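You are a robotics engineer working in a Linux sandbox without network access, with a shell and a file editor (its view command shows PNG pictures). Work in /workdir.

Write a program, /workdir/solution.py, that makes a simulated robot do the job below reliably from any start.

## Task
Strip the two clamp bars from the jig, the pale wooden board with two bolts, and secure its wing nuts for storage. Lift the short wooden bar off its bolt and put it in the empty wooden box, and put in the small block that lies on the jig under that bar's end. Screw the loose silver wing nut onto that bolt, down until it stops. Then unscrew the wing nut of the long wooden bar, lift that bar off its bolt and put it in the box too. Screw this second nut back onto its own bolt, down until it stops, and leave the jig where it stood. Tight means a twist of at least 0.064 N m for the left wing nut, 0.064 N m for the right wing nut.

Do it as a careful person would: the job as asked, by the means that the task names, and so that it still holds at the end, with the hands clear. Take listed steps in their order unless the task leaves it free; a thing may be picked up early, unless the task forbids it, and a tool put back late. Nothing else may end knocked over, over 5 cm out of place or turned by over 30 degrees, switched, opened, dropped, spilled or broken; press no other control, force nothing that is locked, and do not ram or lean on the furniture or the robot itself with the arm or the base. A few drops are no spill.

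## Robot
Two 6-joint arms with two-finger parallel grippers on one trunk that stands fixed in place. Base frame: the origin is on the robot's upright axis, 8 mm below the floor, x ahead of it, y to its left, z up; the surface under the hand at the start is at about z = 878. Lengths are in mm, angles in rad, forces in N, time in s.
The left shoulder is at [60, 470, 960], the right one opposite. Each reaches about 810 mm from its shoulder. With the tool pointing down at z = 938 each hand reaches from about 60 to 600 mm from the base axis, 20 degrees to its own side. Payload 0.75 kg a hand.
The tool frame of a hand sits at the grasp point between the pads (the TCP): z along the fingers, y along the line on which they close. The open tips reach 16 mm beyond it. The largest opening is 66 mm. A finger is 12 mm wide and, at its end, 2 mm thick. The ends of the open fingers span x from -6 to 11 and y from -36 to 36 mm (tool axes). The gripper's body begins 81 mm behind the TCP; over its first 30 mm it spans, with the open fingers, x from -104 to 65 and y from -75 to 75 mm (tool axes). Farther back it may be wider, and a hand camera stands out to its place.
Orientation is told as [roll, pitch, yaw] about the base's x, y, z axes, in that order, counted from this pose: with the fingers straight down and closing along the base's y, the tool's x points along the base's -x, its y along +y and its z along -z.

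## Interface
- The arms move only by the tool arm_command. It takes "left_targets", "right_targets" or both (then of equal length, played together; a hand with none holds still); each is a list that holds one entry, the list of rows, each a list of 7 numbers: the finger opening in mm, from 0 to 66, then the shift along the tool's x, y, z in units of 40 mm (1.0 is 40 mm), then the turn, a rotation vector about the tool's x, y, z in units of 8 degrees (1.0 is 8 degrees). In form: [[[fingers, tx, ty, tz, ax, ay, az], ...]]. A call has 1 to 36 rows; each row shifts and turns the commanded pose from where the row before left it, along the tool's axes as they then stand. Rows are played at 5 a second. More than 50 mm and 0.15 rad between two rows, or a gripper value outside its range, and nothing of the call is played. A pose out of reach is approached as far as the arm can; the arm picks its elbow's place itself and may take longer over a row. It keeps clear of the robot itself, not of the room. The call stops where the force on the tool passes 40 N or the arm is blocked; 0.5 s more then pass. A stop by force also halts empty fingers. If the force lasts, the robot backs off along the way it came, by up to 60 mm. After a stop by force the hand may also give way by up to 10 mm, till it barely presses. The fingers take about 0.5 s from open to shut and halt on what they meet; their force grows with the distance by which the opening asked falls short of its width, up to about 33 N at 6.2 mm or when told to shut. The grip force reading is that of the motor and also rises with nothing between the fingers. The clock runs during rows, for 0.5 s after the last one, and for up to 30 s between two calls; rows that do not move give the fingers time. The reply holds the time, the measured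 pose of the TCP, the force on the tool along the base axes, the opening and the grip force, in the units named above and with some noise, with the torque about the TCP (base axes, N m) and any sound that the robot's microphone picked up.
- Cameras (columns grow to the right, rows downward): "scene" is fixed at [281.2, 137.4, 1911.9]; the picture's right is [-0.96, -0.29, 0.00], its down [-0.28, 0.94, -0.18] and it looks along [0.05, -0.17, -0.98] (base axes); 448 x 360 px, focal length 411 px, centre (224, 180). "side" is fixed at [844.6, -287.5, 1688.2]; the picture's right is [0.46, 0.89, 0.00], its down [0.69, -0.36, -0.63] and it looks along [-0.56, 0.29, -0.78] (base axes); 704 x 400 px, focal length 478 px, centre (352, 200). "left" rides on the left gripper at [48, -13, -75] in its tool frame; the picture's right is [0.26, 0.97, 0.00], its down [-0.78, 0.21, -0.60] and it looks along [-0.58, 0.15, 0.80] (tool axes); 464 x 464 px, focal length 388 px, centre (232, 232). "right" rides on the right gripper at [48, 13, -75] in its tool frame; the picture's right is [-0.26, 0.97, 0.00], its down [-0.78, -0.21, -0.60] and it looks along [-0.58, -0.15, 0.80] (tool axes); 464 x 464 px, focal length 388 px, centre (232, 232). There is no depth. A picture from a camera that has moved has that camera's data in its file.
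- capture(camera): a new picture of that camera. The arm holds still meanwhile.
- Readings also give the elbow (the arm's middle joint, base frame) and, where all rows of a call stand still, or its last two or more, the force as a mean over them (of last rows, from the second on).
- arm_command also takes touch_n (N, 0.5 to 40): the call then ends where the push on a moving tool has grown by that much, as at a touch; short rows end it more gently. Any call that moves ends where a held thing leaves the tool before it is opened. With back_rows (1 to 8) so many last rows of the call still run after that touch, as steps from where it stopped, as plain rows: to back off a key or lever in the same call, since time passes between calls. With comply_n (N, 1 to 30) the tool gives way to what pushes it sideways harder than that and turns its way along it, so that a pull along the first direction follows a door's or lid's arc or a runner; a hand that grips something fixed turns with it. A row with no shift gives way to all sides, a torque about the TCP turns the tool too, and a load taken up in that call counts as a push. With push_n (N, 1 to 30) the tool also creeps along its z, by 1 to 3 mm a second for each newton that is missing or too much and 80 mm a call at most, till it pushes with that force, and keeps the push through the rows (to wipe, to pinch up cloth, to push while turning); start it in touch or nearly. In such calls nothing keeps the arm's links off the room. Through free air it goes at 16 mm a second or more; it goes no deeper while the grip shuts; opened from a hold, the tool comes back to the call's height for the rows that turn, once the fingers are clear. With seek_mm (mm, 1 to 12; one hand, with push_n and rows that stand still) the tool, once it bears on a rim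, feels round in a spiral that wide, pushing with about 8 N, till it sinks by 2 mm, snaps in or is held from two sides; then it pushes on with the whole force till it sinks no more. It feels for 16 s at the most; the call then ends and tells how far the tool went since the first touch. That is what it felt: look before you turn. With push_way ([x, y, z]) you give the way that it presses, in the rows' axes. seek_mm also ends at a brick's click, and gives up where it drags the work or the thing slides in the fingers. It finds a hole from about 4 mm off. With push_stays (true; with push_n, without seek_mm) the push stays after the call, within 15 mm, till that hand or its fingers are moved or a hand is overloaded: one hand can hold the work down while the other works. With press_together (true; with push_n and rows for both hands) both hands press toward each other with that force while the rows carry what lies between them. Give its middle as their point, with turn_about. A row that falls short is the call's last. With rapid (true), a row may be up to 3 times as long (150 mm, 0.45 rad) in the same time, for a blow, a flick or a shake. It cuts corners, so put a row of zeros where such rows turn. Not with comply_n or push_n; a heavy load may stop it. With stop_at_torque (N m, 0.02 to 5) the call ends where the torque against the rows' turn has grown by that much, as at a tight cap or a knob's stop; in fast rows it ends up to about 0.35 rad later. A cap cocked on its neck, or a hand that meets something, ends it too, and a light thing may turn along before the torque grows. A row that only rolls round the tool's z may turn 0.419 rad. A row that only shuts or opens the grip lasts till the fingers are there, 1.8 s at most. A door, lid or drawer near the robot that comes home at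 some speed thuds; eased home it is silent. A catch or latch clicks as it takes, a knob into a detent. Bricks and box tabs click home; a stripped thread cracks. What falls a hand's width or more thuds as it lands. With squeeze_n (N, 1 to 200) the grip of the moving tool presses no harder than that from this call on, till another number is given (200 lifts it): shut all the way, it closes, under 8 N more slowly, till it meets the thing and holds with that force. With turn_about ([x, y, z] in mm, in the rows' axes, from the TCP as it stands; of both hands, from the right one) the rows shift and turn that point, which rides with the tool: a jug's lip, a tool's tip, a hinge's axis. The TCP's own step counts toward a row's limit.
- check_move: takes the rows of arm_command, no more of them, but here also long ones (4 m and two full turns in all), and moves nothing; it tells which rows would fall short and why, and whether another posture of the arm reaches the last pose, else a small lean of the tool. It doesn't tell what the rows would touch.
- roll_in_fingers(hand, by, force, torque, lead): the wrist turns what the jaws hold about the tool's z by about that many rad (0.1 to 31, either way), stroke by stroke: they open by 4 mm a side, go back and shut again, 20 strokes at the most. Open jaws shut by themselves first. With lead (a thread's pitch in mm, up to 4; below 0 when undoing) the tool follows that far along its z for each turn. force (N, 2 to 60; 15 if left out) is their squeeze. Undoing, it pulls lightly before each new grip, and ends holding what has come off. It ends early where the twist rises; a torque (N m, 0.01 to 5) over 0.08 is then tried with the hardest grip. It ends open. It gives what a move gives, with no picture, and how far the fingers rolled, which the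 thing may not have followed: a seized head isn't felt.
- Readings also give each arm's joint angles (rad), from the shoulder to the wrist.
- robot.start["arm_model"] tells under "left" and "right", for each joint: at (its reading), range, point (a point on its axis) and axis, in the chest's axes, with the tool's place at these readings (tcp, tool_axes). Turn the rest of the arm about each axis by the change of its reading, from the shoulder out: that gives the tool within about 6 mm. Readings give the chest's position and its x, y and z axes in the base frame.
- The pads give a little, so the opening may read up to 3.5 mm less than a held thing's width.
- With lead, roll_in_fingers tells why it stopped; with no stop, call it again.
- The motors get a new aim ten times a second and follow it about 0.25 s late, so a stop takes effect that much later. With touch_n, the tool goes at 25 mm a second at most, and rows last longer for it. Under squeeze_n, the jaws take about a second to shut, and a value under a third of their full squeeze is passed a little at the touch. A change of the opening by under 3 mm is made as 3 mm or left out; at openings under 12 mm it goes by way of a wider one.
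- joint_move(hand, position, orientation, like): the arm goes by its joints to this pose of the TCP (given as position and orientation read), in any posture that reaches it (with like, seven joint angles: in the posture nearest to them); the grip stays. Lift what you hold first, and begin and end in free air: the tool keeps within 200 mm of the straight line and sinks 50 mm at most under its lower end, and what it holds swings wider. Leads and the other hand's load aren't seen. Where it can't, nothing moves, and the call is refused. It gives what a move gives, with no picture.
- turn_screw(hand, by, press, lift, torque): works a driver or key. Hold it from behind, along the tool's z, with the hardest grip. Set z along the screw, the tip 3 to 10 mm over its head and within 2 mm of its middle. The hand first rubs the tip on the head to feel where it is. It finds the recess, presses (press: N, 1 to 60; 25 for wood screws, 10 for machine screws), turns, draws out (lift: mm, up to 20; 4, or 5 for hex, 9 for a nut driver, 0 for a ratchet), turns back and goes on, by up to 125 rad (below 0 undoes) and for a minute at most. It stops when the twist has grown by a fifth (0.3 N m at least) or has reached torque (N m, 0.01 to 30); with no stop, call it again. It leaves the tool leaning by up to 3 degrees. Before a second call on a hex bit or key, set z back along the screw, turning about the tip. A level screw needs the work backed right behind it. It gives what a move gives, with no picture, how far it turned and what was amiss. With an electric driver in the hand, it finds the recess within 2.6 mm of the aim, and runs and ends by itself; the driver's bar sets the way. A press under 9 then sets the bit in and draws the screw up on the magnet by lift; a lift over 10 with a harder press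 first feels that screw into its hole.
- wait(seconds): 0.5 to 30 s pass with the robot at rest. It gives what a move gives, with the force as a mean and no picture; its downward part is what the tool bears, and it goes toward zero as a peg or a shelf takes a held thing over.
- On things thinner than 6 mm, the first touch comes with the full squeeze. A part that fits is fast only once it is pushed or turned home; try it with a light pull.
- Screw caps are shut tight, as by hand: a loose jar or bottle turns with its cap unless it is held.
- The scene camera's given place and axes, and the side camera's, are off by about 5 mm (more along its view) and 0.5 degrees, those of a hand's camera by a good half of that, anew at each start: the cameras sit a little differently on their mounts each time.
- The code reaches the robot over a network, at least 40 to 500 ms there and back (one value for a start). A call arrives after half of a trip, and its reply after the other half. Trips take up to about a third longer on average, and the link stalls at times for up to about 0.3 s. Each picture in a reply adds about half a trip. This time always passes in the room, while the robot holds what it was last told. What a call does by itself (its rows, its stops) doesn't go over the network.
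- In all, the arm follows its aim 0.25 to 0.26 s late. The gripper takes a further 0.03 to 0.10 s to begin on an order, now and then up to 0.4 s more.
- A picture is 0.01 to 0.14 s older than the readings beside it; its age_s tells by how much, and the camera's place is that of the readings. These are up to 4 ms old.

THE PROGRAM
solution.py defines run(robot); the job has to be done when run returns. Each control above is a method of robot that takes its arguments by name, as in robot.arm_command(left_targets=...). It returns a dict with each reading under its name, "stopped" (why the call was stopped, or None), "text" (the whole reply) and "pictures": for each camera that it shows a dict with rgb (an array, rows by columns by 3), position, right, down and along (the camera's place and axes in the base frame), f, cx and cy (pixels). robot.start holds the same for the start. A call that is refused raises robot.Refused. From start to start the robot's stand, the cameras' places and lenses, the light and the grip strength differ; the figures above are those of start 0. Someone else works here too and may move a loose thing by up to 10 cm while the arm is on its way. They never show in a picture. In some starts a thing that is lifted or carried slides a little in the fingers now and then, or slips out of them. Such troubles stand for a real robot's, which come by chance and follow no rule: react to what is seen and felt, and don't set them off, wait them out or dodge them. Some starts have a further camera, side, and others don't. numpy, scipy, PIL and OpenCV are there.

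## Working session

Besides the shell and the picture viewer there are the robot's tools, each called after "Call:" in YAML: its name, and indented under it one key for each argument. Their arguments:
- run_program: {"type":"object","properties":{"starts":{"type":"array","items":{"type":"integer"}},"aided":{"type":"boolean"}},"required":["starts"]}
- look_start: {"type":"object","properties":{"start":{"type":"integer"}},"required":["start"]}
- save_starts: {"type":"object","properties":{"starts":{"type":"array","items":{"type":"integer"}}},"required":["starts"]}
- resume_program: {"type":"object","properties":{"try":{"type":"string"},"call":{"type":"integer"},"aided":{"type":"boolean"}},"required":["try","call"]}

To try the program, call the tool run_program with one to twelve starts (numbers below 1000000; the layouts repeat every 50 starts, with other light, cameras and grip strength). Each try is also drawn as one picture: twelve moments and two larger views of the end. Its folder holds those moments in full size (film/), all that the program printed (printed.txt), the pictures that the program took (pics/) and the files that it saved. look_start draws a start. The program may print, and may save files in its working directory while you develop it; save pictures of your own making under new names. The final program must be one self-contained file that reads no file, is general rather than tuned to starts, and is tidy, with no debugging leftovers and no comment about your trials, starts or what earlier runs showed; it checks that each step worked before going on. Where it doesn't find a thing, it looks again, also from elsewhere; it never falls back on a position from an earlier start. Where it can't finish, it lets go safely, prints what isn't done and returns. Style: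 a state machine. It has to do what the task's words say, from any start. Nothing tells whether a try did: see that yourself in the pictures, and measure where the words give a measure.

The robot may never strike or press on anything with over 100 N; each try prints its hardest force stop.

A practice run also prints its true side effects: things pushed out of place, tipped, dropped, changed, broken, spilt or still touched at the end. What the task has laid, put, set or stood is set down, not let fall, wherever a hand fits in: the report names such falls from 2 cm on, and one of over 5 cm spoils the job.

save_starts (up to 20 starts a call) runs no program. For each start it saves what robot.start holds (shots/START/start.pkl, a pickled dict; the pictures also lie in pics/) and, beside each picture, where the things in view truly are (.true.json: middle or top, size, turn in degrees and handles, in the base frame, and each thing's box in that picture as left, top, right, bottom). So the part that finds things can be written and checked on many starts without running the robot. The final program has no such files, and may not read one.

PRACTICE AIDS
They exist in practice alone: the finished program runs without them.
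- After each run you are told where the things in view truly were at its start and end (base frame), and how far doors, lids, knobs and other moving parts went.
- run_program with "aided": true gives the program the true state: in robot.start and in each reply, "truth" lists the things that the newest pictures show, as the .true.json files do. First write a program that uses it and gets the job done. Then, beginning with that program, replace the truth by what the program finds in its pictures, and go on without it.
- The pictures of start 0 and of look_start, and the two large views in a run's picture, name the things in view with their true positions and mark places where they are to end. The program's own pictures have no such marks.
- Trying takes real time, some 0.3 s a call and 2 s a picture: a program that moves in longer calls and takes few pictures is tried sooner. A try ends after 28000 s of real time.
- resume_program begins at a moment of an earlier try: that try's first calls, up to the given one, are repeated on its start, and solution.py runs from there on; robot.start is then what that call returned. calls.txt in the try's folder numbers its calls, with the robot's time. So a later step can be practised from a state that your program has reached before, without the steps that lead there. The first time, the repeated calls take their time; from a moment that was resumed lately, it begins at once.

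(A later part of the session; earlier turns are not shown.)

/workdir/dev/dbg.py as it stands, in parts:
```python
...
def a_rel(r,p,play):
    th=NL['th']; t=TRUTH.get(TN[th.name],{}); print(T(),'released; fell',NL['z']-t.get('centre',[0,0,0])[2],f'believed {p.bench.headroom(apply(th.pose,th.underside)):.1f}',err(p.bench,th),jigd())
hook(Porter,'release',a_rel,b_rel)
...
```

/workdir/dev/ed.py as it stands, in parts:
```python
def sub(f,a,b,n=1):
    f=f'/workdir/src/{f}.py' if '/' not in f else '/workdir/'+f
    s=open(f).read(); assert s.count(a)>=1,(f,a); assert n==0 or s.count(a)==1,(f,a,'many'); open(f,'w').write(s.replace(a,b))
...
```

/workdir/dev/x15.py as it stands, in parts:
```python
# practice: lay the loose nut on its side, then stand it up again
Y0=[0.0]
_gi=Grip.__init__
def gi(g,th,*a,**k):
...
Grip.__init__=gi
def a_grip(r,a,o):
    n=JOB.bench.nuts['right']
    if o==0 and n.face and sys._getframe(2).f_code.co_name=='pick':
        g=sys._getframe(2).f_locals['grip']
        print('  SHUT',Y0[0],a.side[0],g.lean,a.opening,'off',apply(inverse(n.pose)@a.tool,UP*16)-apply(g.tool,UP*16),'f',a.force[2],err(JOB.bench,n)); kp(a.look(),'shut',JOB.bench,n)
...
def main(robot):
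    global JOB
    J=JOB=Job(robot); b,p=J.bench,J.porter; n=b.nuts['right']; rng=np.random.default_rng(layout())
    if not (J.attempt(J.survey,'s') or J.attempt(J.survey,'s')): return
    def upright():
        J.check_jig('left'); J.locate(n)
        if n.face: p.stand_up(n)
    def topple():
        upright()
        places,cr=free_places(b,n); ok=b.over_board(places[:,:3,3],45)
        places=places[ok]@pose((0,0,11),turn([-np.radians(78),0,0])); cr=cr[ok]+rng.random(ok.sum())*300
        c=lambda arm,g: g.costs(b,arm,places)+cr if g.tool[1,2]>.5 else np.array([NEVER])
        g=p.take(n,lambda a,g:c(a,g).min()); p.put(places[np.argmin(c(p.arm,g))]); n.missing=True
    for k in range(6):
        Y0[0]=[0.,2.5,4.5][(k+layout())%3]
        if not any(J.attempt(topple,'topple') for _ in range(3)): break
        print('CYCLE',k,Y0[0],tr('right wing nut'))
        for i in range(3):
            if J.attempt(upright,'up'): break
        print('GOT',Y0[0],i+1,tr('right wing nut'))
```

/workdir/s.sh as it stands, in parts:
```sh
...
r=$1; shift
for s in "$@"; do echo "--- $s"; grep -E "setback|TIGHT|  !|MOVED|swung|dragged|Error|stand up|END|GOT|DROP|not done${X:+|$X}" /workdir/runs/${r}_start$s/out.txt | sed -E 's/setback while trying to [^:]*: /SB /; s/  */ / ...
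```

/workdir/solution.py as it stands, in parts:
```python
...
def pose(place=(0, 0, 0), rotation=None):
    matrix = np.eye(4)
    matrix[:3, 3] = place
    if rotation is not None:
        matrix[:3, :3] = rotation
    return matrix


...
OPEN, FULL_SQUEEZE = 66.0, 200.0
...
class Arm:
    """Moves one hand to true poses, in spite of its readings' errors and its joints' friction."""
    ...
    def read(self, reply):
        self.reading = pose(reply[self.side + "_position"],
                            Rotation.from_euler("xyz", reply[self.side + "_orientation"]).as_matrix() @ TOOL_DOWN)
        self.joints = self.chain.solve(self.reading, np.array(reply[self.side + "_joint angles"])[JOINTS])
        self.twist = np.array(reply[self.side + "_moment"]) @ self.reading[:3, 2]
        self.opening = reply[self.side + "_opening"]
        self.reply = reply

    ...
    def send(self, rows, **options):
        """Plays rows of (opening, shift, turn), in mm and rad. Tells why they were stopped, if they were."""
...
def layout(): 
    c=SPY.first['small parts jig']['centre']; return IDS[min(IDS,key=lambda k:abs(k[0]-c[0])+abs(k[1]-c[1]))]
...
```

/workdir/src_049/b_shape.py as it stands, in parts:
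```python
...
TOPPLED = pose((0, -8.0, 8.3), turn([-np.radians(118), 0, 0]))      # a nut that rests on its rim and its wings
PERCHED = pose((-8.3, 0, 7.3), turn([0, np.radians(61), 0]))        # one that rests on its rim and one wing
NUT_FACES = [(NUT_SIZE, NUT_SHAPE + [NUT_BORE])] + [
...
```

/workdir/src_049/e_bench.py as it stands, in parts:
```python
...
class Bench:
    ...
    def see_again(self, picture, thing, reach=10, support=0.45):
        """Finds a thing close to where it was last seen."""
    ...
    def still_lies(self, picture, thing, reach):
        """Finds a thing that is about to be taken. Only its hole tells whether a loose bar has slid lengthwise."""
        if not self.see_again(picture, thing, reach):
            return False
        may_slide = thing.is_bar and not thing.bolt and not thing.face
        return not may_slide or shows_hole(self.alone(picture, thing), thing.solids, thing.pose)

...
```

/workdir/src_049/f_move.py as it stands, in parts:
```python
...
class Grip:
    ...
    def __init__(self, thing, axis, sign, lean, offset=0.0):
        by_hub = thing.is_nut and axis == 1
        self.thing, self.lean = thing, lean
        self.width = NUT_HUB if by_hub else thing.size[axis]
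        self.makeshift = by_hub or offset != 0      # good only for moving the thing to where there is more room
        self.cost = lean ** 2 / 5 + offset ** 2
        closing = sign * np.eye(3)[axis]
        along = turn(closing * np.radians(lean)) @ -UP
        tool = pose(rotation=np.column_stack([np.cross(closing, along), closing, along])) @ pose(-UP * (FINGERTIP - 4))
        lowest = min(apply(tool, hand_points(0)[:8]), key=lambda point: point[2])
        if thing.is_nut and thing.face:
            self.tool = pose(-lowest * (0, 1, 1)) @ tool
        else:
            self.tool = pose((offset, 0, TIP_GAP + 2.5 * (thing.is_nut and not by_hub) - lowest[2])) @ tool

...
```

Call:
run_program:
  starts: [810,4,8,17,22,28,31,40]
  aided: true

```text
start 810: the program ran to its end; ended at 971 s after 413 calls; force stops 0; side effects: wing nut tipped; picture: runs/051_start810/film.png
truly, at the start (base frame, mm): short hold-down bar middle [439.0, 52.0, 902.0], turned -27.0 degrees; kit box top [492.0, -141.0, 873.0], turned -86.0 degrees; heel block middle [455.0, 28.0, 891.0], turned -56.0 degrees; small parts jig middle [445.0, 187.0, 903.0], turned -86.0 degrees; long hold-down bar middle [440.0, 154.0, 890.0], turned -32.0 degrees; right wing nut middle [355.0, -50.0, 876.0], turned -86.0 degrees; left wing nut middle [441.0, 152.0, 919.0], turned -86.0 degrees; kit box middle [492.0, -141.0, 898.0], turned -86.0 degrees
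truly, at the end (base frame, mm): short hold-down bar middle [441.0, 58.0, 902.0], turned -29.0 degrees; kit box top [492.0, -141.0, 873.0], turned -86.0 degrees; heel block middle [456.0, 32.0, 891.0], turned -58.0 degrees; small parts jig middle [451.0, 192.0, 903.0], turned -88.0 degrees; long hold-down bar middle [445.0, 160.0, 890.0], turned -34.0 degrees; kit box middle [492.0, -141.0, 898.0], turned -86.0 degrees; pine offcut middle [651.0, -244.0, 875.0], turned -5.0 degrees; pine offcut middle [641.0, -200.0, 875.0], turned -121.0 degrees; pine offcut middle [645.0, -290.0, 875.0], turned -129.0 degrees; right wing nut middle [349.0, 355.0, 876.0], turned -34.0 degrees; left wing nut middle [446.0, 158.0, 919.0], turned -88.0 degrees; heel block middle [916.0, -179.0, 875.0], turned -86.0 degrees; table insert middle [778.0, 61.0, 863.0], turned -86.0 degrees
truly, parts that move: top table drawer slides from 0 (shut) to 380 (open) mm: 38.5 at the start, 38.5 to 38.5 on the way, 38.5 at the end; mitre gauge head turns from 0 (shut) to 60 (open) degrees: -0 at the start, -0 to -0 on the way, -0 at the end; mitre lock knob turns from 0 (shut) to 120 (open) degrees: -0 at the start, -0 to -0 on the way, -0 at the end

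start 4: the program ran to its end; ended at 840 s after 500 calls; force stops 0; side effects: none; picture: runs/051_start4/film.png
truly, at the start (base frame, mm): short hold-down bar middle [392.0, 8.0, 912.0], turned -29.0 degrees; kit box top [439.0, -187.0, 883.0], turned -88.0 degrees; heel block middle [407.0, -18.0, 902.0], turned -57.0 degrees; small parts jig middle [402.0, 142.0, 913.0], turned -88.0 degrees; long hold-down bar middle [395.0, 110.0, 900.0], turned -34.0 degrees; left wing nut middle [397.0, 107.0, 929.0], turned -88.0 degrees; right wing nut middle [305.0, -92.0, 886.0], turned -88.0 degrees; kit box middle [439.0, -187.0, 908.0], turned -88.0 degrees; pine offcut middle [586.0, -251.0, 886.0], turned -123.0 degrees; pine offcut middle [594.0, -295.0, 886.0], turned -6.0 degrees
truly, at the end (base frame, mm): short hold-down bar middle [391.0, 2.0, 912.0], turned -31.0 degrees; kit box top [439.0, -187.0, 883.0], turned -88.0 degrees; heel block middle [405.0, -24.0, 902.0], turned -59.0 degrees; small parts jig middle [404.0, 136.0, 913.0], turned -89.0 degrees; long hold-down bar middle [397.0, 103.0, 900.0], turned -35.0 degrees; right wing nut middle [434.0, 273.0, 905.0], turned 48.0 degrees; left wing nut middle [399.0, 101.0, 929.0], turned -89.0 degrees; kit box middle [439.0, -187.0, 908.0], turned -88.0 degrees; pine offcut middle [587.0, -341.0, 886.0], turned -131.0 degrees; pine offcut middle [594.0, -295.0, 886.0], turned -6.0 degrees; pine offcut middle [586.0, -251.0, 886.0], turned -123.0 degrees; mitre gauge middle [621.0, 622.0, 878.0], turned -88.0 degrees; sanding block middle [603.0, -520.0, 893.0], turned -80.0 degrees; pencil middle [816.0, 360.0, 882.0], turned -88.0 degrees; table insert middle [731.0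, 6.0, 873.0], turned -88.0 degrees
truly, parts that move: mitre gauge head turns from 0 (shut) to 60 (open) degrees: -0 at the start, -0 to -0 on the way, -0 at the end

start 8: the program ran to its end; ended at 723 s after 345 calls; force stops 0; side effects: wing nut tipped; picture: runs/051_start8/film.png
truly, at the start (base frame, mm): short hold-down bar middle [399.0, 19.0, 908.0], turned -35.0 degrees; kit box top [426.0, -179.0, 879.0], turned -94.0 degrees; heel block middle [411.0, -7.0, 898.0], turned -63.0 degrees; small parts jig middle [423.0, 152.0, 909.0], turned -94.0 degrees; long hold-down bar middle [413.0, 120.0, 896.0], turned -40.0 degrees; right wing nut middle [302.0, -71.0, 882.0], turned -94.0 degrees; left wing nut middle [415.0, 118.0, 925.0], turned -94.0 degrees; kit box middle [426.0, -179.0, 904.0], turned -94.0 degrees; pine offcut middle [567.0, -255.0, 885.0], turned 141.0 degrees; pine offcut middle [569.0, -303.0, 881.0], turned -12.0 degrees; pine offcut middle [557.0, -347.0, 881.0], turned -137.0 degrees
truly, at the end (base frame, mm): short hold-down bar middle [399.0, 16.0, 908.0], turned -35.0 degrees; kit box top [426.0, -179.0, 879.0], turned -94.0 degrees; heel block middle [411.0, -11.0, 898.0], turned -64.0 degrees; small parts jig middle [423.0, 148.0, 909.0], turned -94.0 degrees; long hold-down bar middle [413.0, 116.0, 896.0], turned -40.0 degrees; right wing nut middle [646.0, 228.0, 879.0], turned -18.0 degrees; pencil middle [857.0, 325.0, 878.0], turned -94.0 degrees; left wing nut middle [415.0, 114.0, 925.0], turned -94.0 degrees; table insert middle [736.0, -18.0, 869.0], turned -94.0 degrees; eraser middle [911.0, 314.0, 871.0], turned -94.0 degrees; kit box middle [426.0, -179.0, 904.0], turned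 -94.0 degrees; shortest gable log middle [836.0, -24.0, 881.0], turned -94.0 degrees; short gable log middle [871.0, -17.0, 881.0], turned -94.0 degrees; pine offcut middle [557.0, -347.0, 881.0], turned -137.0 degrees; pine offcut middle [569.0, -303.0, 881.0], turned -12.0 degrees; pine offcut middle [567.0, -255.0, 885.0], turned 141.0 degrees
truly, parts that move: mitre gauge head turns from 0 (shut) to 60 (open) degrees: -0 at the start, -0 to -0 on the way, -0 at the end; mitre lock knob turns from 0 (shut) to 120 (open) degrees: -0 at the start, -0 to -0 on the way, -0 at the end

start 17: the program ran to its end; ended at 875 s after 487 calls; force stops 0; side effects: none; picture: runs/051_start17/film.png
truly, at the start (base frame, mm): short hold-down bar middle [389.0, 96.0, 909.0], turned -24.0 degrees; kit box top [451.0, -94.0, 880.0], turned -83.0 degrees; heel block middle [406.0, 72.0, 898.0], turned -53.0 degrees; small parts jig middle [388.0, 231.0, 910.0], turned -83.0 degrees; long hold-down bar middle [385.0, 198.0, 897.0], turned -29.0 degrees; left wing nut middle [387.0, 196.0, 926.0], turned -83.0 degrees; right wing nut middle [310.0, -10.0, 883.0], turned -83.0 degrees; kit box middle [451.0, -94.0, 905.0], turned -83.0 degrees; sanding block middle [641.0, -413.0, 890.0], turned -75.0 degrees
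truly, at the end (base frame, mm): short hold-down bar middle [389.0, 111.0, 909.0], turned -29.0 degrees; kit box top [451.0, -94.0, 880.0], turned -83.0 degrees; heel block middle [405.0, 86.0, 898.0], turned -57.0 degrees; small parts jig middle [395.0, 246.0, 910.0], turned -86.0 degrees; long hold-down bar middle [390.0, 214.0, 897.0], turned -32.0 degrees; right wing nut middle [364.0, 350.0, 897.0], turned -75.0 degrees; left wing nut middle [392.0, 211.0, 926.0], turned -86.0 degrees; kit box middle [451.0, -94.0, 905.0], turned -83.0 degrees; pine offcut middle [611.0, -236.0, 882.0], turned -126.0 degrees; sanding block middle [641.0, -413.0, 890.0], turned -75.0 degrees; pine offcut middle [614.0, -193.0, 885.0], turned -2.0 degrees
truly, parts that move: mitre gauge head turns from 0 (shut) to 60 (open) degrees: -0 at the start, -0 to -0 on the way, -0 at the end; mitre lock knob turns from 0 (shut) to 120 (open) degrees: -0 at the start, -0 to -0 on the way, -0 at the end

start 22: the program ran to its end; ended at 1314 s after 659 calls; force stops 0; side effects: none; picture: runs/051_start22/film.png
truly, at the start (base frame, mm): short hold-down bar middle [388.0, 37.0, 911.0], turned -27.0 degrees; kit box top [441.0, -155.0, 882.0], turned -86.0 degrees; heel block middle [404.0, 13.0, 900.0], turned -55.0 degrees; small parts jig middle [394.0, 172.0, 911.0], turned -86.0 degrees; long hold-down bar middle [388.0, 139.0, 898.0], turned -32.0 degrees; right wing nut middle [304.0, -65.0, 885.0], turned -86.0 degrees; left wing nut middle [390.0, 137.0, 927.0], turned -86.0 degrees; kit box middle [441.0, -155.0, 907.0], turned -86.0 degrees; pine offcut middle [588.0, -213.0, 886.0], turned -121.0 degrees; pine offcut middle [600.0, -259.0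, 884.0], turned -4.0 degrees
truly, at the end (base frame, mm): short hold-down bar middle [389.0, 34.0, 911.0], turned -29.0 degrees; kit box top [441.0, -155.0, 882.0], turned -86.0 degrees; heel block middle [404.0, 9.0, 900.0], turned -57.0 degrees; small parts jig middle [397.0, 169.0, 911.0], turned -87.0 degrees; long hold-down bar middle [391.0, 136.0, 898.0], turned -33.0 degrees; right wing nut middle [305.0, 353.0, 885.0], turned 28.0 degrees; left wing nut middle [393.0, 134.0, 927.0], turned -87.0 degrees; kit box middle [441.0, -155.0, 907.0], turned -86.0 degrees; pine offcut middle [592.0, -302.0, 886.0], turned -129.0 degrees; pine offcut middle [600.0, -259.0, 884.0], turned -4.0 degrees; pine offcut middle [588.0, -213.0, 886.0], turned -121.0 degrees; sanding block middle [617.0, -483.0, 892.0], turned -78.0 degrees; mitre gauge middle [597.0, 659.0, 876.0], turned -86.0 degrees
truly, parts that move: mitre gauge head turns from 0 (shut) to 60 (open) degrees: -0 at the start, -0 to -0 on the way, -0 at the end

start 28: the program ran to its end; ended at 792 s after 462 calls; force stops 0; side effects: none; picture: runs/051_start28/film.png
truly, at the start (base frame, mm): short hold-down bar middle [419.0, 83.0, 908.0], turned -28.0 degrees; kit box top [469.0, -110.0, 879.0], turned -87.0 degrees; heel block middle [435.0, 59.0, 897.0], turned -57.0 degrees; small parts jig middle [428.0, 218.0, 909.0], turned -87.0 degrees; long hold-down bar middle [422.0, 186.0, 896.0], turned -33.0 degrees; left wing nut middle [423.0, 183.0, 925.0], turned -87.0 degrees; right wing nut middle [333.0, -18.0, 882.0], turned -87.0 degrees; kit box middle [469.0, -110.0, 904.0], turned -87.0 degrees; pine offcut middle [616.0, -172.0, 881.0], turned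 -122.0 degrees; pine offcut middle [625.0, -217.0, 881.0], turned -6.0 degrees
truly, at the end (base frame, mm): short hold-down bar middle [419.0, 85.0, 908.0], turned -29.0 degrees; kit box top [469.0, -110.0, 879.0], turned -87.0 degrees; heel block middle [435.0, 60.0, 897.0], turned -58.0 degrees; small parts jig middle [429.0, 219.0, 909.0], turned -87.0 degrees; long hold-down bar middle [423.0, 187.0, 896.0], turned -34.0 degrees; right wing nut middle [420.0, 315.0, 898.0], turned 92.0 degrees; left wing nut middle [425.0, 185.0, 925.0], turned -87.0 degrees; kit box middle [469.0, -110.0, 904.0], turned -87.0 degrees; pine offcut middle [619.0, -262.0, 881.0], turned -130.0 degrees; sanding block middle [637.0, -441.0, 889.0], turned -79.0 degrees; pine offcut middle [625.0, -217.0, 881.0], turned -6.0 degrees; table insert middle [758.0, 86.0, 869.0], turned -87.0 degrees
truly, parts that move: mitre gauge head turns from 0 (shut) to 60 (open) degrees: -0 at the start, -0 to -0 on the way, -0 at the end; mitre lock knob turns from 0 (shut) to 120 (open) degrees: -0 at the start, -0 to -0 on the way, -0 at the end

start 31: the program ran to its end; ended at 771 s after 456 calls; force stops 0; side effects: none; picture: runs/051_start31/film.png
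truly, at the start (base frame, mm): short hold-down bar middle [373.0, 62.0, 903.0], turned -28.0 degrees; kit box top [423.0, -132.0, 874.0], turned -87.0 degrees; heel block middle [389.0, 37.0, 892.0], turned -57.0 degrees; small parts jig middle [382.0, 197.0, 903.0], turned -87.0 degrees; long hold-down bar middle [376.0, 164.0, 890.0], turned -33.0 degrees; left wing nut middle [378.0, 162.0, 919.0], turned -87.0 degrees; right wing nut middle [288.0, -39.0, 877.0], turned -87.0 degrees; kit box middle [423.0, -132.0, 899.0], turned -87.0 degrees; pine offcut middle [570.0, -194.0, 876.0], turned -122.0 degrees; pine offcut middle [579.0, -242.0, 878.0], turned -6.0 degrees; pine offcut middle [570.0, -282.0, 878.0], turned -130.0 degrees
truly, at the end (base frame, mm): short hold-down bar middle [374.0, 53.0, 903.0], turned -30.0 degrees; kit box top [423.0, -132.0, 874.0], turned -87.0 degrees; heel block middle [389.0, 27.0, 892.0], turned -58.0 degrees; small parts jig middle [384.0, 187.0, 903.0], turned -88.0 degrees; long hold-down bar middle [378.0, 155.0, 890.0], turned -33.0 degrees; right wing nut middle [391.0, 325.0, 894.0], turned -73.0 degrees; left wing nut middle [380.0, 153.0, 919.0], turned -88.0 degrees; kit box middle [423.0, -132.0, 899.0], turned -87.0 degrees; pine offcut middle [570.0, -282.0, 878.0], turned -130.0 degrees; pine offcut middle [579.0, -242.0, 878.0], turned -6.0 degrees; sanding block middle [591.0, -463.0, 884.0], turned -79.0 degrees; pine offcut middle [570.0, -194.0, 876.0], turned -122.0 degrees; mitre gauge middle [596.0, 679.0, 868.0], turned -87.0 degrees; table insert middle [713.0, 64.0, 864.0], turned -87.0 degrees; pencil middle [793.0, 419.0, 872.0], turned -87.0 degrees

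start 40: the program ran to its end; ended at 972 s after 540 calls; force stops 0; side effects: wing nut tipped; picture: runs/051_start40/film.png
truly, at the start (base frame, mm): short hold-down bar middle [405.0, 50.0, 901.0], turned -29.0 degrees; kit box top [451.0, -144.0, 871.0], turned -88.0 degrees; heel block middle [420.0, 25.0, 890.0], turned -58.0 degrees; small parts jig middle [416.0, 184.0, 901.0], turned -88.0 degrees; long hold-down bar middle [409.0, 152.0, 888.0], turned -34.0 degrees; left wing nut middle [411.0, 150.0, 917.0], turned -88.0 degrees; right wing nut middle [317.0, -49.0, 875.0], turned -88.0 degrees; kit box middle [451.0, -144.0, 896.0], turned -88.0 degrees; pine offcut middle [597.0, -209.0, 874.0], turned -123.0 degrees; pine offcut middle [605.0, -254.0, 874.0], turned -7.0 degrees
truly, at the end (base frame, mm): short hold-down bar middle [398.0, 43.0, 901.0], turned -28.0 degrees; kit box top [451.0, -144.0, 871.0], turned -88.0 degrees; heel block middle [414.0, 18.0, 890.0], turned -56.0 degrees; small parts jig middle [402.0, 179.0, 901.0], turned -85.0 degrees; long hold-down bar middle [398.0, 146.0, 888.0], turned -31.0 degrees; right wing nut middle [390.0, 300.0, 887.0], turned -38.0 degrees; left wing nut middle [399.0, 144.0, 917.0], turned -85.0 degrees; kit box middle [451.0, -144.0, 896.0], turned -88.0 degrees; pine offcut middle [596.0, -297.0, 876.0], turned -131.0 degrees; pine offcut middle [605.0, -254.0, 874.0], turned -7.0 degrees; sanding block middle [613.0, -479.0, 881.0], turned -80.0 degrees; pine offcut middle [597.0, -209.0, 874.0], turned -123.0 degrees
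```

```bash
cd /workdir; for s in 810 4 8 17 22 28 31 40; do echo "--- $s"; grep -aE "SHUT|GOT|CYCLE|setback|RAKED|Error|released" runs/051_start$s/out.txt | sed -E 's/setback while trying to ([a-z]*): /SB \1 /; s/(the )?right w(ing nut)? //g; s/  */ /g; s/^[0-9]+\/[0-9]+ //; s/ jig.*//; s/released; fell/rel/; s/believed [-0-9.]* //' | cut -c1-90 | tr '\n' ';' | sed 's/CYCLE/\nCYCLE/g'; echo; done
```

```text
--- 810
rel 0.0 e-1,-0,-0 t5;rel 8.0 e-13,-4,2 t109;
CYCLE 0 2.5 [452.0, 243.0, 890.0] y110 t109; SHUT 2.5 l 25.0 28.1 off [-0.7 1. 1.4] f 10.7 e3,0,2 t109;rel 4.0 e15,-6,-0 t5;GOT 2.5 1 [394.0, 299.0, 889.0] y54 t5;rel 0.0 e2,1,-1 t5;rel 7.0 e8,-10,4 t116;
CYCLE 1 4.5 [432.0, 309.0, 888.0] y39 t116; SHUT 4.5 l -25.0 28.2 off [-1.1 1.1 2.5] f 15.0 e3,-0,2 t115;rel 3.0 e-10,-3,-2 t5;GOT 4.5 1 [431.0, 315.0, 892.0] y101 t5;rel 8.0 e13,-10,5 t116;
CYCLE 2 0.0 [393.0, 322.0, 885.0] y43 t116; SHUT 0.0 l -25.0 17.7 off [-0.2 2.5 1.8] f 13.7 e10,-9,3 t115;SB up the fingers did not close on the right wing nut; SHUT 0.0 l -25.0 0.0 off [-1.8 1.4 2. ] f 18.2 e26,-31,9 t97;SB up the fingers did not close on the right wing nut;SB up is nowhere to be seen;GOT 0.0 3 [349.0, 355.0, 876.0] y-34 t97;SB topple is nowhere to be seen;SB topple no hand can get hold of the right wing nut;SB topple is nowhere to be seen;
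--- 4
rel 3.0 e-1,5,0 t5;rel 5.0 e-5,-6,3 t109;
CYCLE 0 2.5 [450.0, 280.0, 903.0] y125 t109; SHUT 2.5 l 25.0 28.2 off [-0.6 0.2 -1.1] f 3.6 e2,1,6 t112;rel 4.0 e9,-3,1 t5;GOT 2.5 1 [430.0, 280.0, 905.0] y51 t5;rel 0.0 e2,-0,1 t5;rel 7.0 e2,-11,4 t113;
CYCLE 1 4.5 [424.0, 189.0, 901.0] y5 t113; SHUT 4.5 l -25.0 28.2 off [-0.9 -0.8 2.4] f 1.3 e2,2,3 t113;rel 3.0 e-12,2,-1 t5;GOT 4.5 1 [465.0, 269.0, 908.0] y82 t5;rel 8.0 e11,-8,5 t117;
CYCLE 2 0.0 [425.0, 225.0, 901.0] y51 t117; SHUT 0.0 l -25.0 0.0 off [1.8 0.5 2.2] f 3.2 e18,-19,3 t117;SB up the fingers did not close on the right wing nut; SHUT 0.0 l -25.0 27.3 off [-0.5 0.7 2. ] f 4.7 e0,3,2 t117;rel 4.0 e-12,2,-3 t5;GOT 0.0 2 [467.0, 270.0, 908.0] y87 t5;rel 7.0 e1,-12,4 t113;
CYCLE 3 2.5 [392.0, 211.0, 898.0] y4 t113; SHUT 2.5 l -25.0 28.2 off [0.3 1.2 2.1] f 5.5 e2,1,2 t112;SB up slipped out of the hand; SHUT 2.5 l -25.0 28.2 off [ 1.5 -0.1 0.5] f 2.3 e0,-1,4 t116;rel 3.0 e-10,-3,-1 t5;GOT 2.5 2 [460.0, 270.0, 908.0] y97 t5;rel 5.0 e6,-9,4 t116;
CYCLE 4 4.5 [394.0, 206.0, 899.0] y36 t116; SHUT 4.5 l -25.0 27.9 off [-0.9 1.2 1.3] f 5.2 e2,-0,3 t117;rel 2.0 e-7,-5,0 t5;GOT 4.5 1 [458.0, 271.0, 907.0] y97 t5;rel 10.0 e16,5,6 t118;
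CYCLE 5 0.0 [399.0, 260.0, 899.0] y111 t118; SHUT 0.0 l -25.0 27.3 off [0.2 1.5 2.3] f 0.7 e2,2,2 t118;SB up slipped out of the hand; SHUT 0.0 l 25.0 27.6 off [0.7 0.2 1.1] f 2.5 e2,1,4 t109;rel 4.0 e8,-5,0 t5;GOT 0.0 2 [434.0, 273.0, 905.0] y48 t5;
--- 8
rel 3.0 e-0,1,0 t5;SB topple the fingers did not close on the right wing nut;rel 0.0 e4,1,0 t5;rel 6.0 e-1,-12,3 t112;
CYCLE 0 4.5 [474.0, 214.0, 899.0] y-15 t112; SHUT 4.5 l 25.0 28.0 off [0.8 0.5 0.7] f 5.1 e1,-0,4 t112;rel 3.0 e11,-6,-1 t5;GOT 4.5 1 [367.0, 270.0, 894.0] y-131 t5;rel 0.0 e2,0,0 t5;rel 7.0 e8,-13,5 t116;
CYCLE 1 0.0 [445.0, 228.0, 896.0] y-145 t116; SHUT 0.0 l -25.0 0.0 off [4.1 1.4 2.5] f 2.3 e19,-37,3 t110;SB up the fingers did not close on the right wing nut; SHUT 0.0 l 25.0 27.0 off [-0.5 0.9 1.3] f 3.9 e1,-0,3 t110;SB up slipped out of the hand;RAKED left [ 11. -16. 0.] [ 7. -9. 0.] e6,-10,3 t113;SB up had to be slid clear first;GOT 0.0 3 [624.0, 258.0, 879.0] y-26 t113;RAKED left [ 11. -16. 0.] [ 7. -10. 0.] e7,-10,3 t113;SB topple had to be slid clear first;RAKED left [ 11. -16. 0.] [ 8. -11. 0.] e5,-9,3 t113;SB topple had to be slid clear first;RAKED left [ 11. -16. 0.] [ 7. -9. 0.] e6,-10,3 t113;SB topple had to be slid clear first;
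--- 17
rel 3.0 e2,-3,0 t5;rel 8.0 e11,-9,4 t116;
CYCLE 0 4.5 [411.0, 361.0, 899.0] y-137 t116; SHUT 4.5 l -25.0 28.1 off [0.1 0.5 0.8] f 6.4 e1,1,4 t116;rel 3.0 e-10,-4,-0 t5;GOT 4.5 1 [375.0, 366.0, 899.0] y-78 t5;rel 8.0 e1,-12,4 t112;
CYCLE 1 0.0 [392.0, 311.0, 897.0] y177 t112; SHUT 0.0 l -25.0 27.7 off [0.5 0.3 0.2] f 1.7 e0,1,4 t113;rel 5.0 e-9,-6,-1 t5;GOT 0.0 1 [377.0, 357.0, 899.0] y-69 t5;rel 7.0 e14,-5,5 t117;
CYCLE 2 2.5 [364.0, 368.0, 895.0] y-113 t117; SHUT 2.5 l -25.0 27.0 off [ 1.9 -0.4 2.1] f 5.2 e2,-3,3 t117;rel 2.0 e-8,-4,-1 t5;GOT 2.5 1 [370.0, 354.0, 899.0] y-79 t5;rel 6.0 e13,-3,4 t118;
CYCLE 3 4.5 [400.0, 369.0, 898.0] y-91 t118; SHUT 4.5 l -25.0 28.1 off [-0.3 0.9 2.5] f 7.8 e5,1,3 t118;rel 2.0 e-11,-4,-1 t5;GOT 4.5 1 [358.0, 364.0, 898.0] y-79 t5;rel 9.0 e8,-10,5 t115;
CYCLE 4 0.0 [357.0, 368.0, 894.0] y-146 t115; SHUT 0.0 l -25.0 0.0 off [-2.3 2.2 1.1] f 9.6 e10,-17,4 t117;SB up the fingers did not close on the right wing nut; SHUT 0.0 l -25.0 17.5 off [-1.1 0.2 3.5] f 23.2 e12,-3,1 t117;SB up the fingers did not close on the right wing nut;RAKED left [ 13. -15. 0.] [ 4. -4. 0.] e10,-10,1 t117;SB up had to be slid clear first;GOT 0.0 3 [332.0, 373.0, 892.0] y-118 t117; SHUT 2.5 l -25.0 0.0 off [-0.1 2.9 1.4] f 16.3 e19,-22,4 t118;SB topple the fingers did not close on the right wing nut; SHUT 2.5 l -25.0 28.1 off [-0.4 1. 1.9] f 10.3 e0,1,3 t118;rel 2.0 e-10,-4,-1 t5;rel 7.0 e12,-5,5 t117;
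CYCLE 5 2.5 [404.0, 367.0, 897.0] y-111 t117; SHUT 2.5 l -25.0 28.1 off [0.8 0.1 2. ] f 6.8 e2,-1,3 t117;rel 3.0 e-9,-5,-0 t5;GOT 2.5 1 [364.0, 350.0, 897.0] y-75 t5;
--- 22
SB topple no hand can get hold of the right wing nut;rel 0.0 e-0,-0,-1 t5;rel 7.0 e-11,-6,2 t109;
CYCLE 0 2.5 [448.0, 233.0, 902.0] y126 t109; SHUT 2.5 l 25.0 28.1 off [0. 1.2 0. ] f 2.4 e-1,-1,4 t109;SB up slipped out of the hand; SHUT 2.5 l 25.0 27.0 off [0.9 0.8 0.6] f 7.5 e-0,-0,3 t115;rel 5.0 e13,-12,0 t5;GOT 2.5 2 [412.0, 308.0, 903.0] y-118 t5;rel 0.0 e-0,-0,-1 t5;rel 6.0 e11,-4,3 t117;
CYCLE 1 4.5 [383.0, 266.0, 897.0] y-111 t117;SB up is no longer where it was; SHUT 4.5 l -25.0 27.5 off [-0.6 2.4 2.3] f 9.3 e0,1,1 t118;SB up slipped out of the hand;GOT 4.5 3 [372.0, 270.0, 900.0] y50 t5;rel 0.0 e1,-0,-0 t5;rel 8.0 e15,1,5 t118;
CYCLE 2 0.0 [384.0, 295.0, 897.0] y101 t118; SHUT 0.0 l -25.0 27.0 off [-1.8 1.5 2.2] f 8.4 e2,1,2 t118;SB up slipped out of the hand; SHUT 0.0 l 30.0 0.8 off [ 0.6 -0.7 2.1] f 16.5 e-9,15,3 t108;SB up the fingers did not close on the right wing nut; SHUT 0.0 l 25.0 16.5 off [-0.8 0. 1.7] f 0.9 e-13,0,2 t109;SB up the fingers did not close on the right wing nut;GOT 0.0 3 [326.0, 237.0, 892.0] y-90 t109;RAKED left [19. 5. 0.] [8. 5. 1.] e12,-0,2 t109;SB topple had to be slid clear first; SHUT 2.5 l 25.0 27.8 off [0.2 1.2 0.9] f 2.3 e1,0,2 t108;rel 3.0 e14,-4,0 t5;rel 0.0 e1,-0,-1 t5;rel 9.0 e11,-12,3 t115;
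CYCLE 3 2.5 [390.0, 306.0, 898.0] y-145 t115;SB up is no longer where it was; SHUT 2.5 l -25.0 28.1 off [-0.5 0.8 1.8] f 0.6 e1,0,2 t115;rel 9.0 e-6,-9,-1 t5;GOT 2.5 2 [448.0, 310.0, 906.0] y-52 t5;rel 9.0 e13,-11,5 t116;
CYCLE 4 4.5 [397.0, 307.0, 898.0] y-130 t116;SB up is no longer where it was; SHUT 4.5 l -25.0 28.1 off [ 1.2 -0.6 2.4] f 10.2 e1,-2,1 t117;rel 3.0 e-11,-5,-2 t5;GOT 4.5 2 [450.0, 307.0, 906.0] y-81 t5;rel 11.0 e15,-13,5 t118;
CYCLE 5 0.0 [366.0, 311.0, 895.0] y-100 t118;SB up is no longer where it was; SHUT 0.0 l -25.0 0.0 off [0.1 2.2 3.2] f 10.8 e63,-36,12 t0;SB up the fingers did not close on the right wing nut;GOT 0.0 3 [305.0, 353.0, 885.0] y28 t0;
--- 28
rel 0.0 e1,1,0 t5;rel 8.0 e10,-8,4 t116;
CYCLE 0 2.5 [460.0, 293.0, 898.0] y-133 t116; SHUT 2.5 l -25.0 28.1 off [-1.9 1.2 3. ] f 8.8 e3,1,3 t116;rel 2.0 e-11,-4,-1 t5;GOT 2.5 1 [404.0, 326.0, 897.0] y-80 t5;rel 8.0 e15,-1,6 t118;
CYCLE 1 4.5 [456.0, 328.0, 897.0] y-86 t118; SHUT 4.5 l -25.0 0.0 off [-0.8 0.6 1. ] f 4.4 e-118,-42,23 t113;SB up the fingers did not close on the right wing nut; SHUT 4.5 l 0.0 28.1 off [0.1 0.3 0.6] f 1.4 e2,1,5 t113;rel 0.0 e2,-0,6 t113; SHUT 4.5 l 25.0 28.1 off [ 0.8 0.3 -0.5] f 2.7 e3,1,6 t110;rel 4.0 e12,-5,1 t5;GOT 4.5 2 [362.0, 329.0, 893.0] y55 t5;rel 0.0 e1,1,-0 t5;rel 8.0 e5,-9,5 t115;
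CYCLE 2 0.0 [386.0, 341.0, 891.0] y23 t115; SHUT 0.0 l -25.0 26.7 off [0.5 2. 2.3] f 9.9 e3,0,3 t114;rel 9.0 e-14,-0,-1 t5;GOT 0.0 1 [424.0, 308.0, 898.0] y93 t5;rel 7.0 e12,-1,5 t118;
CYCLE 3 2.5 [423.0, 346.0, 895.0] y96 t118; SHUT 2.5 l -25.0 27.8 off [-0.1 0.7 1. ] f 2.5 e0,1,4 t117;rel 3.0 e-11,-3,-1 t5;GOT 2.5 1 [407.0, 322.0, 897.0] y97 t5;rel 8.0 e8,-9,5 t116;
CYCLE 4 4.5 [380.0, 345.0, 891.0] y37 t116; SHUT 4.5 l -25.0 28.1 off [0.1 1.4 2.1] f 8.9 e3,0,3 t115;rel 3.0 e-11,-2,-2 t5;GOT 4.5 1 [419.0, 315.0, 898.0] y99 t5;rel 7.0 e12,-5,5 t117;
CYCLE 5 0.0 [447.0, 346.0, 897.0] y65 t117; SHUT 0.0 l -25.0 27.0 off [0.8 0.2 2.5] f 6.2 e3,0,3 t117;rel 6.0 e-13,-2,-1 t5;GOT 0.0 1 [420.0, 315.0, 898.0] y92 t5;
--- 31
rel 1.0 e1,1,-0 t5;rel 9.0 e13,-10,5 t116;
CYCLE 0 2.5 [386.0, 324.0, 890.0] y-137 t116; SHUT 2.5 l -25.0 27.8 off [0.2 0.4 1.9] f 6.8 e-0,2,1 t115;rel 5.0 e-13,-3,-2 t5;GOT 2.5 1 [371.0, 331.0, 893.0] y-86 t5;rel 8.0 e14,-2,5 t117;
CYCLE 1 4.5 [357.0, 311.0, 888.0] y-109 t117; SHUT 4.5 l -25.0 28.2 off [-1.7 0.7 0.9] f 6.2 e2,2,3 t117;rel 2.0 e-12,-5,-2 t5;GOT 4.5 1 [389.0, 331.0, 895.0] y-81 t5;rel 9.0 e17,-2,5 t118;
CYCLE 2 0.0 [355.0, 299.0, 888.0] y-104 t118;SB up is no longer where it was; SHUT 0.0 l -25.0 0.0 off [-0.4 -0.9 1.4] f 5.8 e25,4,3 t115;SB up the fingers did not close on the right wing nut;RAKED left [19. -5. 0.] [ 9. -2. 0.] e10,-3,2 t115;SB up had to be slid clear first;GOT 0.0 3 [341.0, 294.0, 887.0] y-148 t115; SHUT 2.5 l -25.0 27.2 off [2.5 0.8 1.9] f 7.6 e1,-3,2 t115;rel 6.0 e-15,-4,-2 t5;rel 10.0 e12,-9,4 t117;
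CYCLE 3 2.5 [382.0, 280.0, 890.0] y-127 t117; SHUT 2.5 l -25.0 27.8 off [0.4 0.8 2.3] f 11.7 e-0,0,1 t117;rel 2.0 e-4,-4,-1 t5;GOT 2.5 1 [403.0, 316.0, 896.0] y-82 t5;rel 10.0 e8,-10,5 t116;
CYCLE 4 4.5 [317.0, 308.0, 885.0] y-142 t116; SHUT 4.5 l -25.0 28.2 off [-0.8 -0.4 1.7] f 4.4 e1,1,2 t116;rel 3.0 e-11,-5,-1 t5;GOT 4.5 1 [401.0, 321.0, 895.0] y-82 t5;rel 6.0 e9,-9,4 t116;
CYCLE 5 0.0 [403.0, 259.0, 892.0] y-140 t116; SHUT 0.0 l -25.0 26.9 off [-1.7 1.2 2. ] f 8.0 e2,0,2 t117;rel 5.0 e-10,-9,-1 t5;GOT 0.0 1 [391.0, 325.0, 894.0] y-73 t5;
--- 40
rel 0.0 e1,-1,-0 t5;rel 7.0 e-7,-9,1 t110;
CYCLE 0 2.5 [408.0, 296.0, 887.0] y140 t110; SHUT 2.5 l 25.0 28.1 off [ 0.2 -0.1 0.6] f 7.6 e1,2,1 t112;rel 4.0 e11,-9,-0 t5;GOT 2.5 1 [359.0, 298.0, 886.0] y50 t5;rel 1.0 e-0,-1,1 t5;rel 9.0 e7,-14,5 t116;
CYCLE 1 4.5 [433.0, 233.0, 888.0] y36 t116; SHUT 4.5 l -25.0 28.1 off [ 0.2 -0.3 1.2] f 5.3 e-1,1,2 t114;rel 2.0 e-13,-3,-2 t5;GOT 4.5 1 [409.0, 303.0, 891.0] y97 t5;rel 5.0 e7,-9,4 t117;
CYCLE 2 0.0 [391.0, 291.0, 886.0] y53 t117; SHUT 0.0 l -25.0 16.9 off [ 3. -0.7 3.7] f 10.1 e6,-10,-1 t121;SB up the fingers did not close on the right wing nut; SHUT 0.0 l -25.0 16.2 off [-0.4 0.9 2.3] f 3.5 e11,-8,1 t117;SB up the fingers did not close on the right wing nut;RAKED left [19. -5. 0.] [ 5. -2. 0.] e14,-4,2 t117;SB up had to be slid clear first;GOT 0.0 3 [379.0, 296.0, 885.0] y56 t117; SHUT 2.5 l -25.0 28.1 off [-3.3 1.3 2.7] f 11.4 e2,1,1 t120;rel 3.0 e-11,-4,-1 t5;rel 6.0 e8,-7,4 t117;
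CYCLE 3 2.5 [452.0, 234.0, 890.0] y67 t117; SHUT 2.5 l -25.0 27.7 off [-1.8 -0.6 0.9] f 2.6 e-1,0,2 t117;SB up slipped out of the hand; SHUT 2.5 l -25.0 28.1 off [-0.7 1.7 3. ] f 9.3 e2,-1,0 t117;rel 3.0 e-13,-3,-3 t5;GOT 2.5 2 [408.0, 302.0, 890.0] y97 t5;rel 6.0 e6,-12,4 t115;
CYCLE 4 4.5 [431.0, 274.0, 889.0] y23 t115; SHUT 4.5 l -25.0 28.1 off [-0. 0.1 1.4] f 0.4 e-0,0,2 t115;rel 4.0 e-14,-4,-2 t5;GOT 4.5 1 [398.0, 306.0, 890.0] y93 t5;rel 10.0 e11,-13,5 t117;
CYCLE 5 0.0 [426.0, 274.0, 888.0] y51 t117; SHUT 0.0 l -25.0 0.0 off [1.4 0.6 3. ] f 6.5 e14,-14,2 t114;SB up the fingers did not close on the right wing nut; SHUT 0.0 l -25.0 0.0 off [-1.2 -0.8 1.2] f 4.4 e9,-28,2 t113;SB up the fingers did not close on the right wing nut;RAKED left [19. -5. 0.] [ 7. -7. 0.] e12,1,2 t110;SB up had to be slid clear first;GOT 0.0 3 [390.0, 300.0, 887.0] y-38 t110;
```

```bash
cd /workdir; cat runs/051_start*/out.txt | grep -aE "SHUT|slipped" | awk '/SHUT/{y=$2; n[y]++; if($5<25) m[y]++} /slipped/{s[y]++} END{for(k in n) print k, "grips",n[k],"missed",m[k]+0,"slipped",s[k]+0}'; grep -a -B3 "no longer where" runs/051_start*/out.txt | cut -c1-130 | sed 's/runs.051_start//; s/.out.txt//'; cat dev/vw.py | head -40; grep -a -B4 -A2 "e-118" runs/051_start28/out.txt | cut -c1-140
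```

```text
4.5 grips 16 missed 1 slipped 1
0.0 grips 23 missed 14 slipped 3
2.5 grips 21 missed 1 slipped 3
22-193/410 stand up
22-  55 again right wing nut  m0.44 s0.54 v1.00 e0,0,2 t117
22-  56 again right wing nut NO m0.39 s0.34 v1.00 e0,0,2 t117
22:setback while trying to up: the right wing nut is no longer where it was
--
22-461/916 stand up
22-  129 again right wing nut  m0.55 s0.61 v1.00 e2,-1,1 t115
22-  130 again right wing nut NO m0.41 s0.31 v1.00 e2,-1,1 t115
22:setback while trying to up: the right wing nut is no longer where it was
--
22-538/1076 stand up
22-  152 again right wing nut  m0.53 s0.63 v1.00 e2,-1,1 t116
22-  153 again right wing nut NO m0.42 s0.34 v1.00 e2,-1,1 t116
22:setback while trying to up: the right wing nut is no longer where it was
--
22-615/1225 stand up
22-  174 again right wing nut  m0.36 s0.49 v1.00 e1,0,2 t118
22-  175 again right wing nut NO m0.40 s0.31 v1.00 e1,0,2 t118
22:setback while trying to up: the right wing nut is no longer where it was
--
31-191/338 stand up
31-  55 again right wing nut  m0.39 s0.55 v1.00 e-2,1,2 t118
31-  56 again right wing nut NO m0.41 s0.35 v1.00 e-2,1,2 t118
31:setback while trying to up: the right wing nut is no longer where it was
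from eng import *
def logs(run,s): return pickle.load(open(glob.glob(f'/workdir/runs/{run}_start{s}/log.pkl')[0],'rb'))
def topic(x):
    rgb=x['rgb'] if 'rgb' in x else cv2.imdecode(x['png'],1)
    P=Picture(dict(rgb=rgb,f=x['f'],cx=rgb.shape[1]/2,cy=rgb.shape[0]/2,right=[1,0,0],down=[0,1,0],along=[0,0,1],position=[0,0,0])); P.camera=x['camera']; P.covered=x['covered'] if 'covered' in x else cv2.imdecode(x['cov'],0); return P
slab=lambda s:slab_faces(s)[0][1]
SH=dict(shank=SHANK,nut11=NUT_FACES[2][1],nut1=NUT_FACES[1][1],short1=slab_faces(SHORT_BAR_SIZE)[1][1],long1=slab_faces(LONG_BAR_SIZE)[1][1],block1=slab_faces(BLOCK_SIZE)[1][1],jig=JIG_SHAPE,nut=NUT_SHAPE+[NUT_BORE],box=BOX_SHAPE,short=slab(SHORT_BAR_SIZE),long=slab(LONG_BAR_SIZE),block=slab(BLOCK_SIZE))
if __name__=='__main__':
    ims=[]; cols=int(sys.argv[1]); sc=float(sys.argv[2])
    for a in sys.argv[3:]:
        run,s,sel=a.split(':'); L=logs(run,s)
        for i in (range(len(L)) if sel=='' else eval(f'list(np.r_[{sel.replace("~",":")}])')):
            x=L[i]; im=show(topic(x),[(T,SH[k]) for T,k in x['items']],text=f'{s}:{i%len(L)} {x["tag"]}'); im=cv2.copyMakeBorder(im,0,464,0,464,0); ims.append(im[:464,:464])
    mont(ims,'/tmp/a.png',cols,sc)
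  37 again right wing nut  m0.43 s0.64 v1.00 e1,0,4 t118
136/246 stand up
  38 again right wing nut  m0.46 s0.64 v1.00 e1,-0,4 t118
  39 again right wing nut  m0.44 s0.53 v1.00 e1,0,4 t118
  SHUT 4.5 l -25.0 0.0 off [-0.8  0.6  1. ] f 4.4 e-118,-42,23 t113
setback while trying to up: the fingers did not close on the right wing nut
  41 jig  m0.22 s0.96 v0.31 (1,2,-0.1 y-0) jig 1,2,0 y0 t5
  42 jig  m0.19 s0.88 v0.27 (1,2,-1.0 y-0) jig 1,2,0 y0 t5
  43 on_bolt right wing nut NO m0.13 s0.16 v1.00 ; m0.14 s0.23 v1.00 e-118,-42,22 t113
  44 lying right wing nut  m0.20 s0.36 v1.00 ; m0.32 s0.61 v1.00 ; m0.25 s0.44 v1.00 e3,1,4 t113
  45 again right wing nut  m0.46 s0.64 v1.00 e2,0,4 t113
```

```bash
cd /workdir && cat dev/ed.py && cat > dev/p17.py <<'EOF'
import re
def sub(f,a,b):
    p='/workdir/src/'+f; s=open(p).read(); assert s.count(a)==1,(f,a,s.count(a)); open(p,'w').write(s.replace(a,b))
sub('f_move.py',"self.tool = pose(-lowest * (0, 1, 1)) @ tool","self.tool = pose(TOPPLED_TIPS - lowest * (0, 1, 1)) @ tool")
sub('b_shape.py',"PERCHED = pose(","TOPPLED_TIPS = np.array([0.0, 4.0, 0.0])                            # the ground between its wings' tips\nPERCHED = pose(")
sub('e_bench.py',"""        if not self.see_again(picture, thing, reach):
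            return False
        may_slide""","""        if not self.see_again(picture, thing, reach, support=0.37 if thing.is_nut and thing.face else 0.45):
            return False
        may_slide""")
EOF
python3 dev/p17.py && python3 - <<'EOF'
s=open('/workdir/dev/x15.py').read()
a=s.index('_gi=Grip'); b=s.index('def a_grip')
s=s[:a]+'''def grip2(a,o):
    n=JOB.bench.nuts['right']
    a.send([[o]+[0]*6]*2,squeeze_n=Y0[0] if n.face else FULL_SQUEEZE)
Arm.grip=grip2
'''+s[b:]
s=s.replace("Y0=[0.0]","Y0=[200.]").replace("[0.,2.5,4.5][(k+layout())%3]","[200.,7.][(k+layout())%2]")
open('/workdir/dev/x15.py','w').write(s)
EOF
./mkx.sh dev/dbg.py dev/x15.py && python3 -m py_compile solution.py
```

```text
def sub(f,a,b,n=1):
    f=f'/workdir/src/{f}.py' if '/' not in f else '/workdir/'+f
    s=open(f).read(); assert s.count(a)>=1,(f,a); assert n==0 or s.count(a)==1,(f,a,'many'); open(f,'w').write(s.replace(a,b))
def cut(f,a,z,b):
    f=f'/workdir/src/{f}.py' if '/' not in f else '/workdir/'+f
    s=open(f).read(); i=s.index(a); j=len(s) if z is None else s.index(z,i+1); open(f,'w').write(s[:i]+b+s[j:])
```

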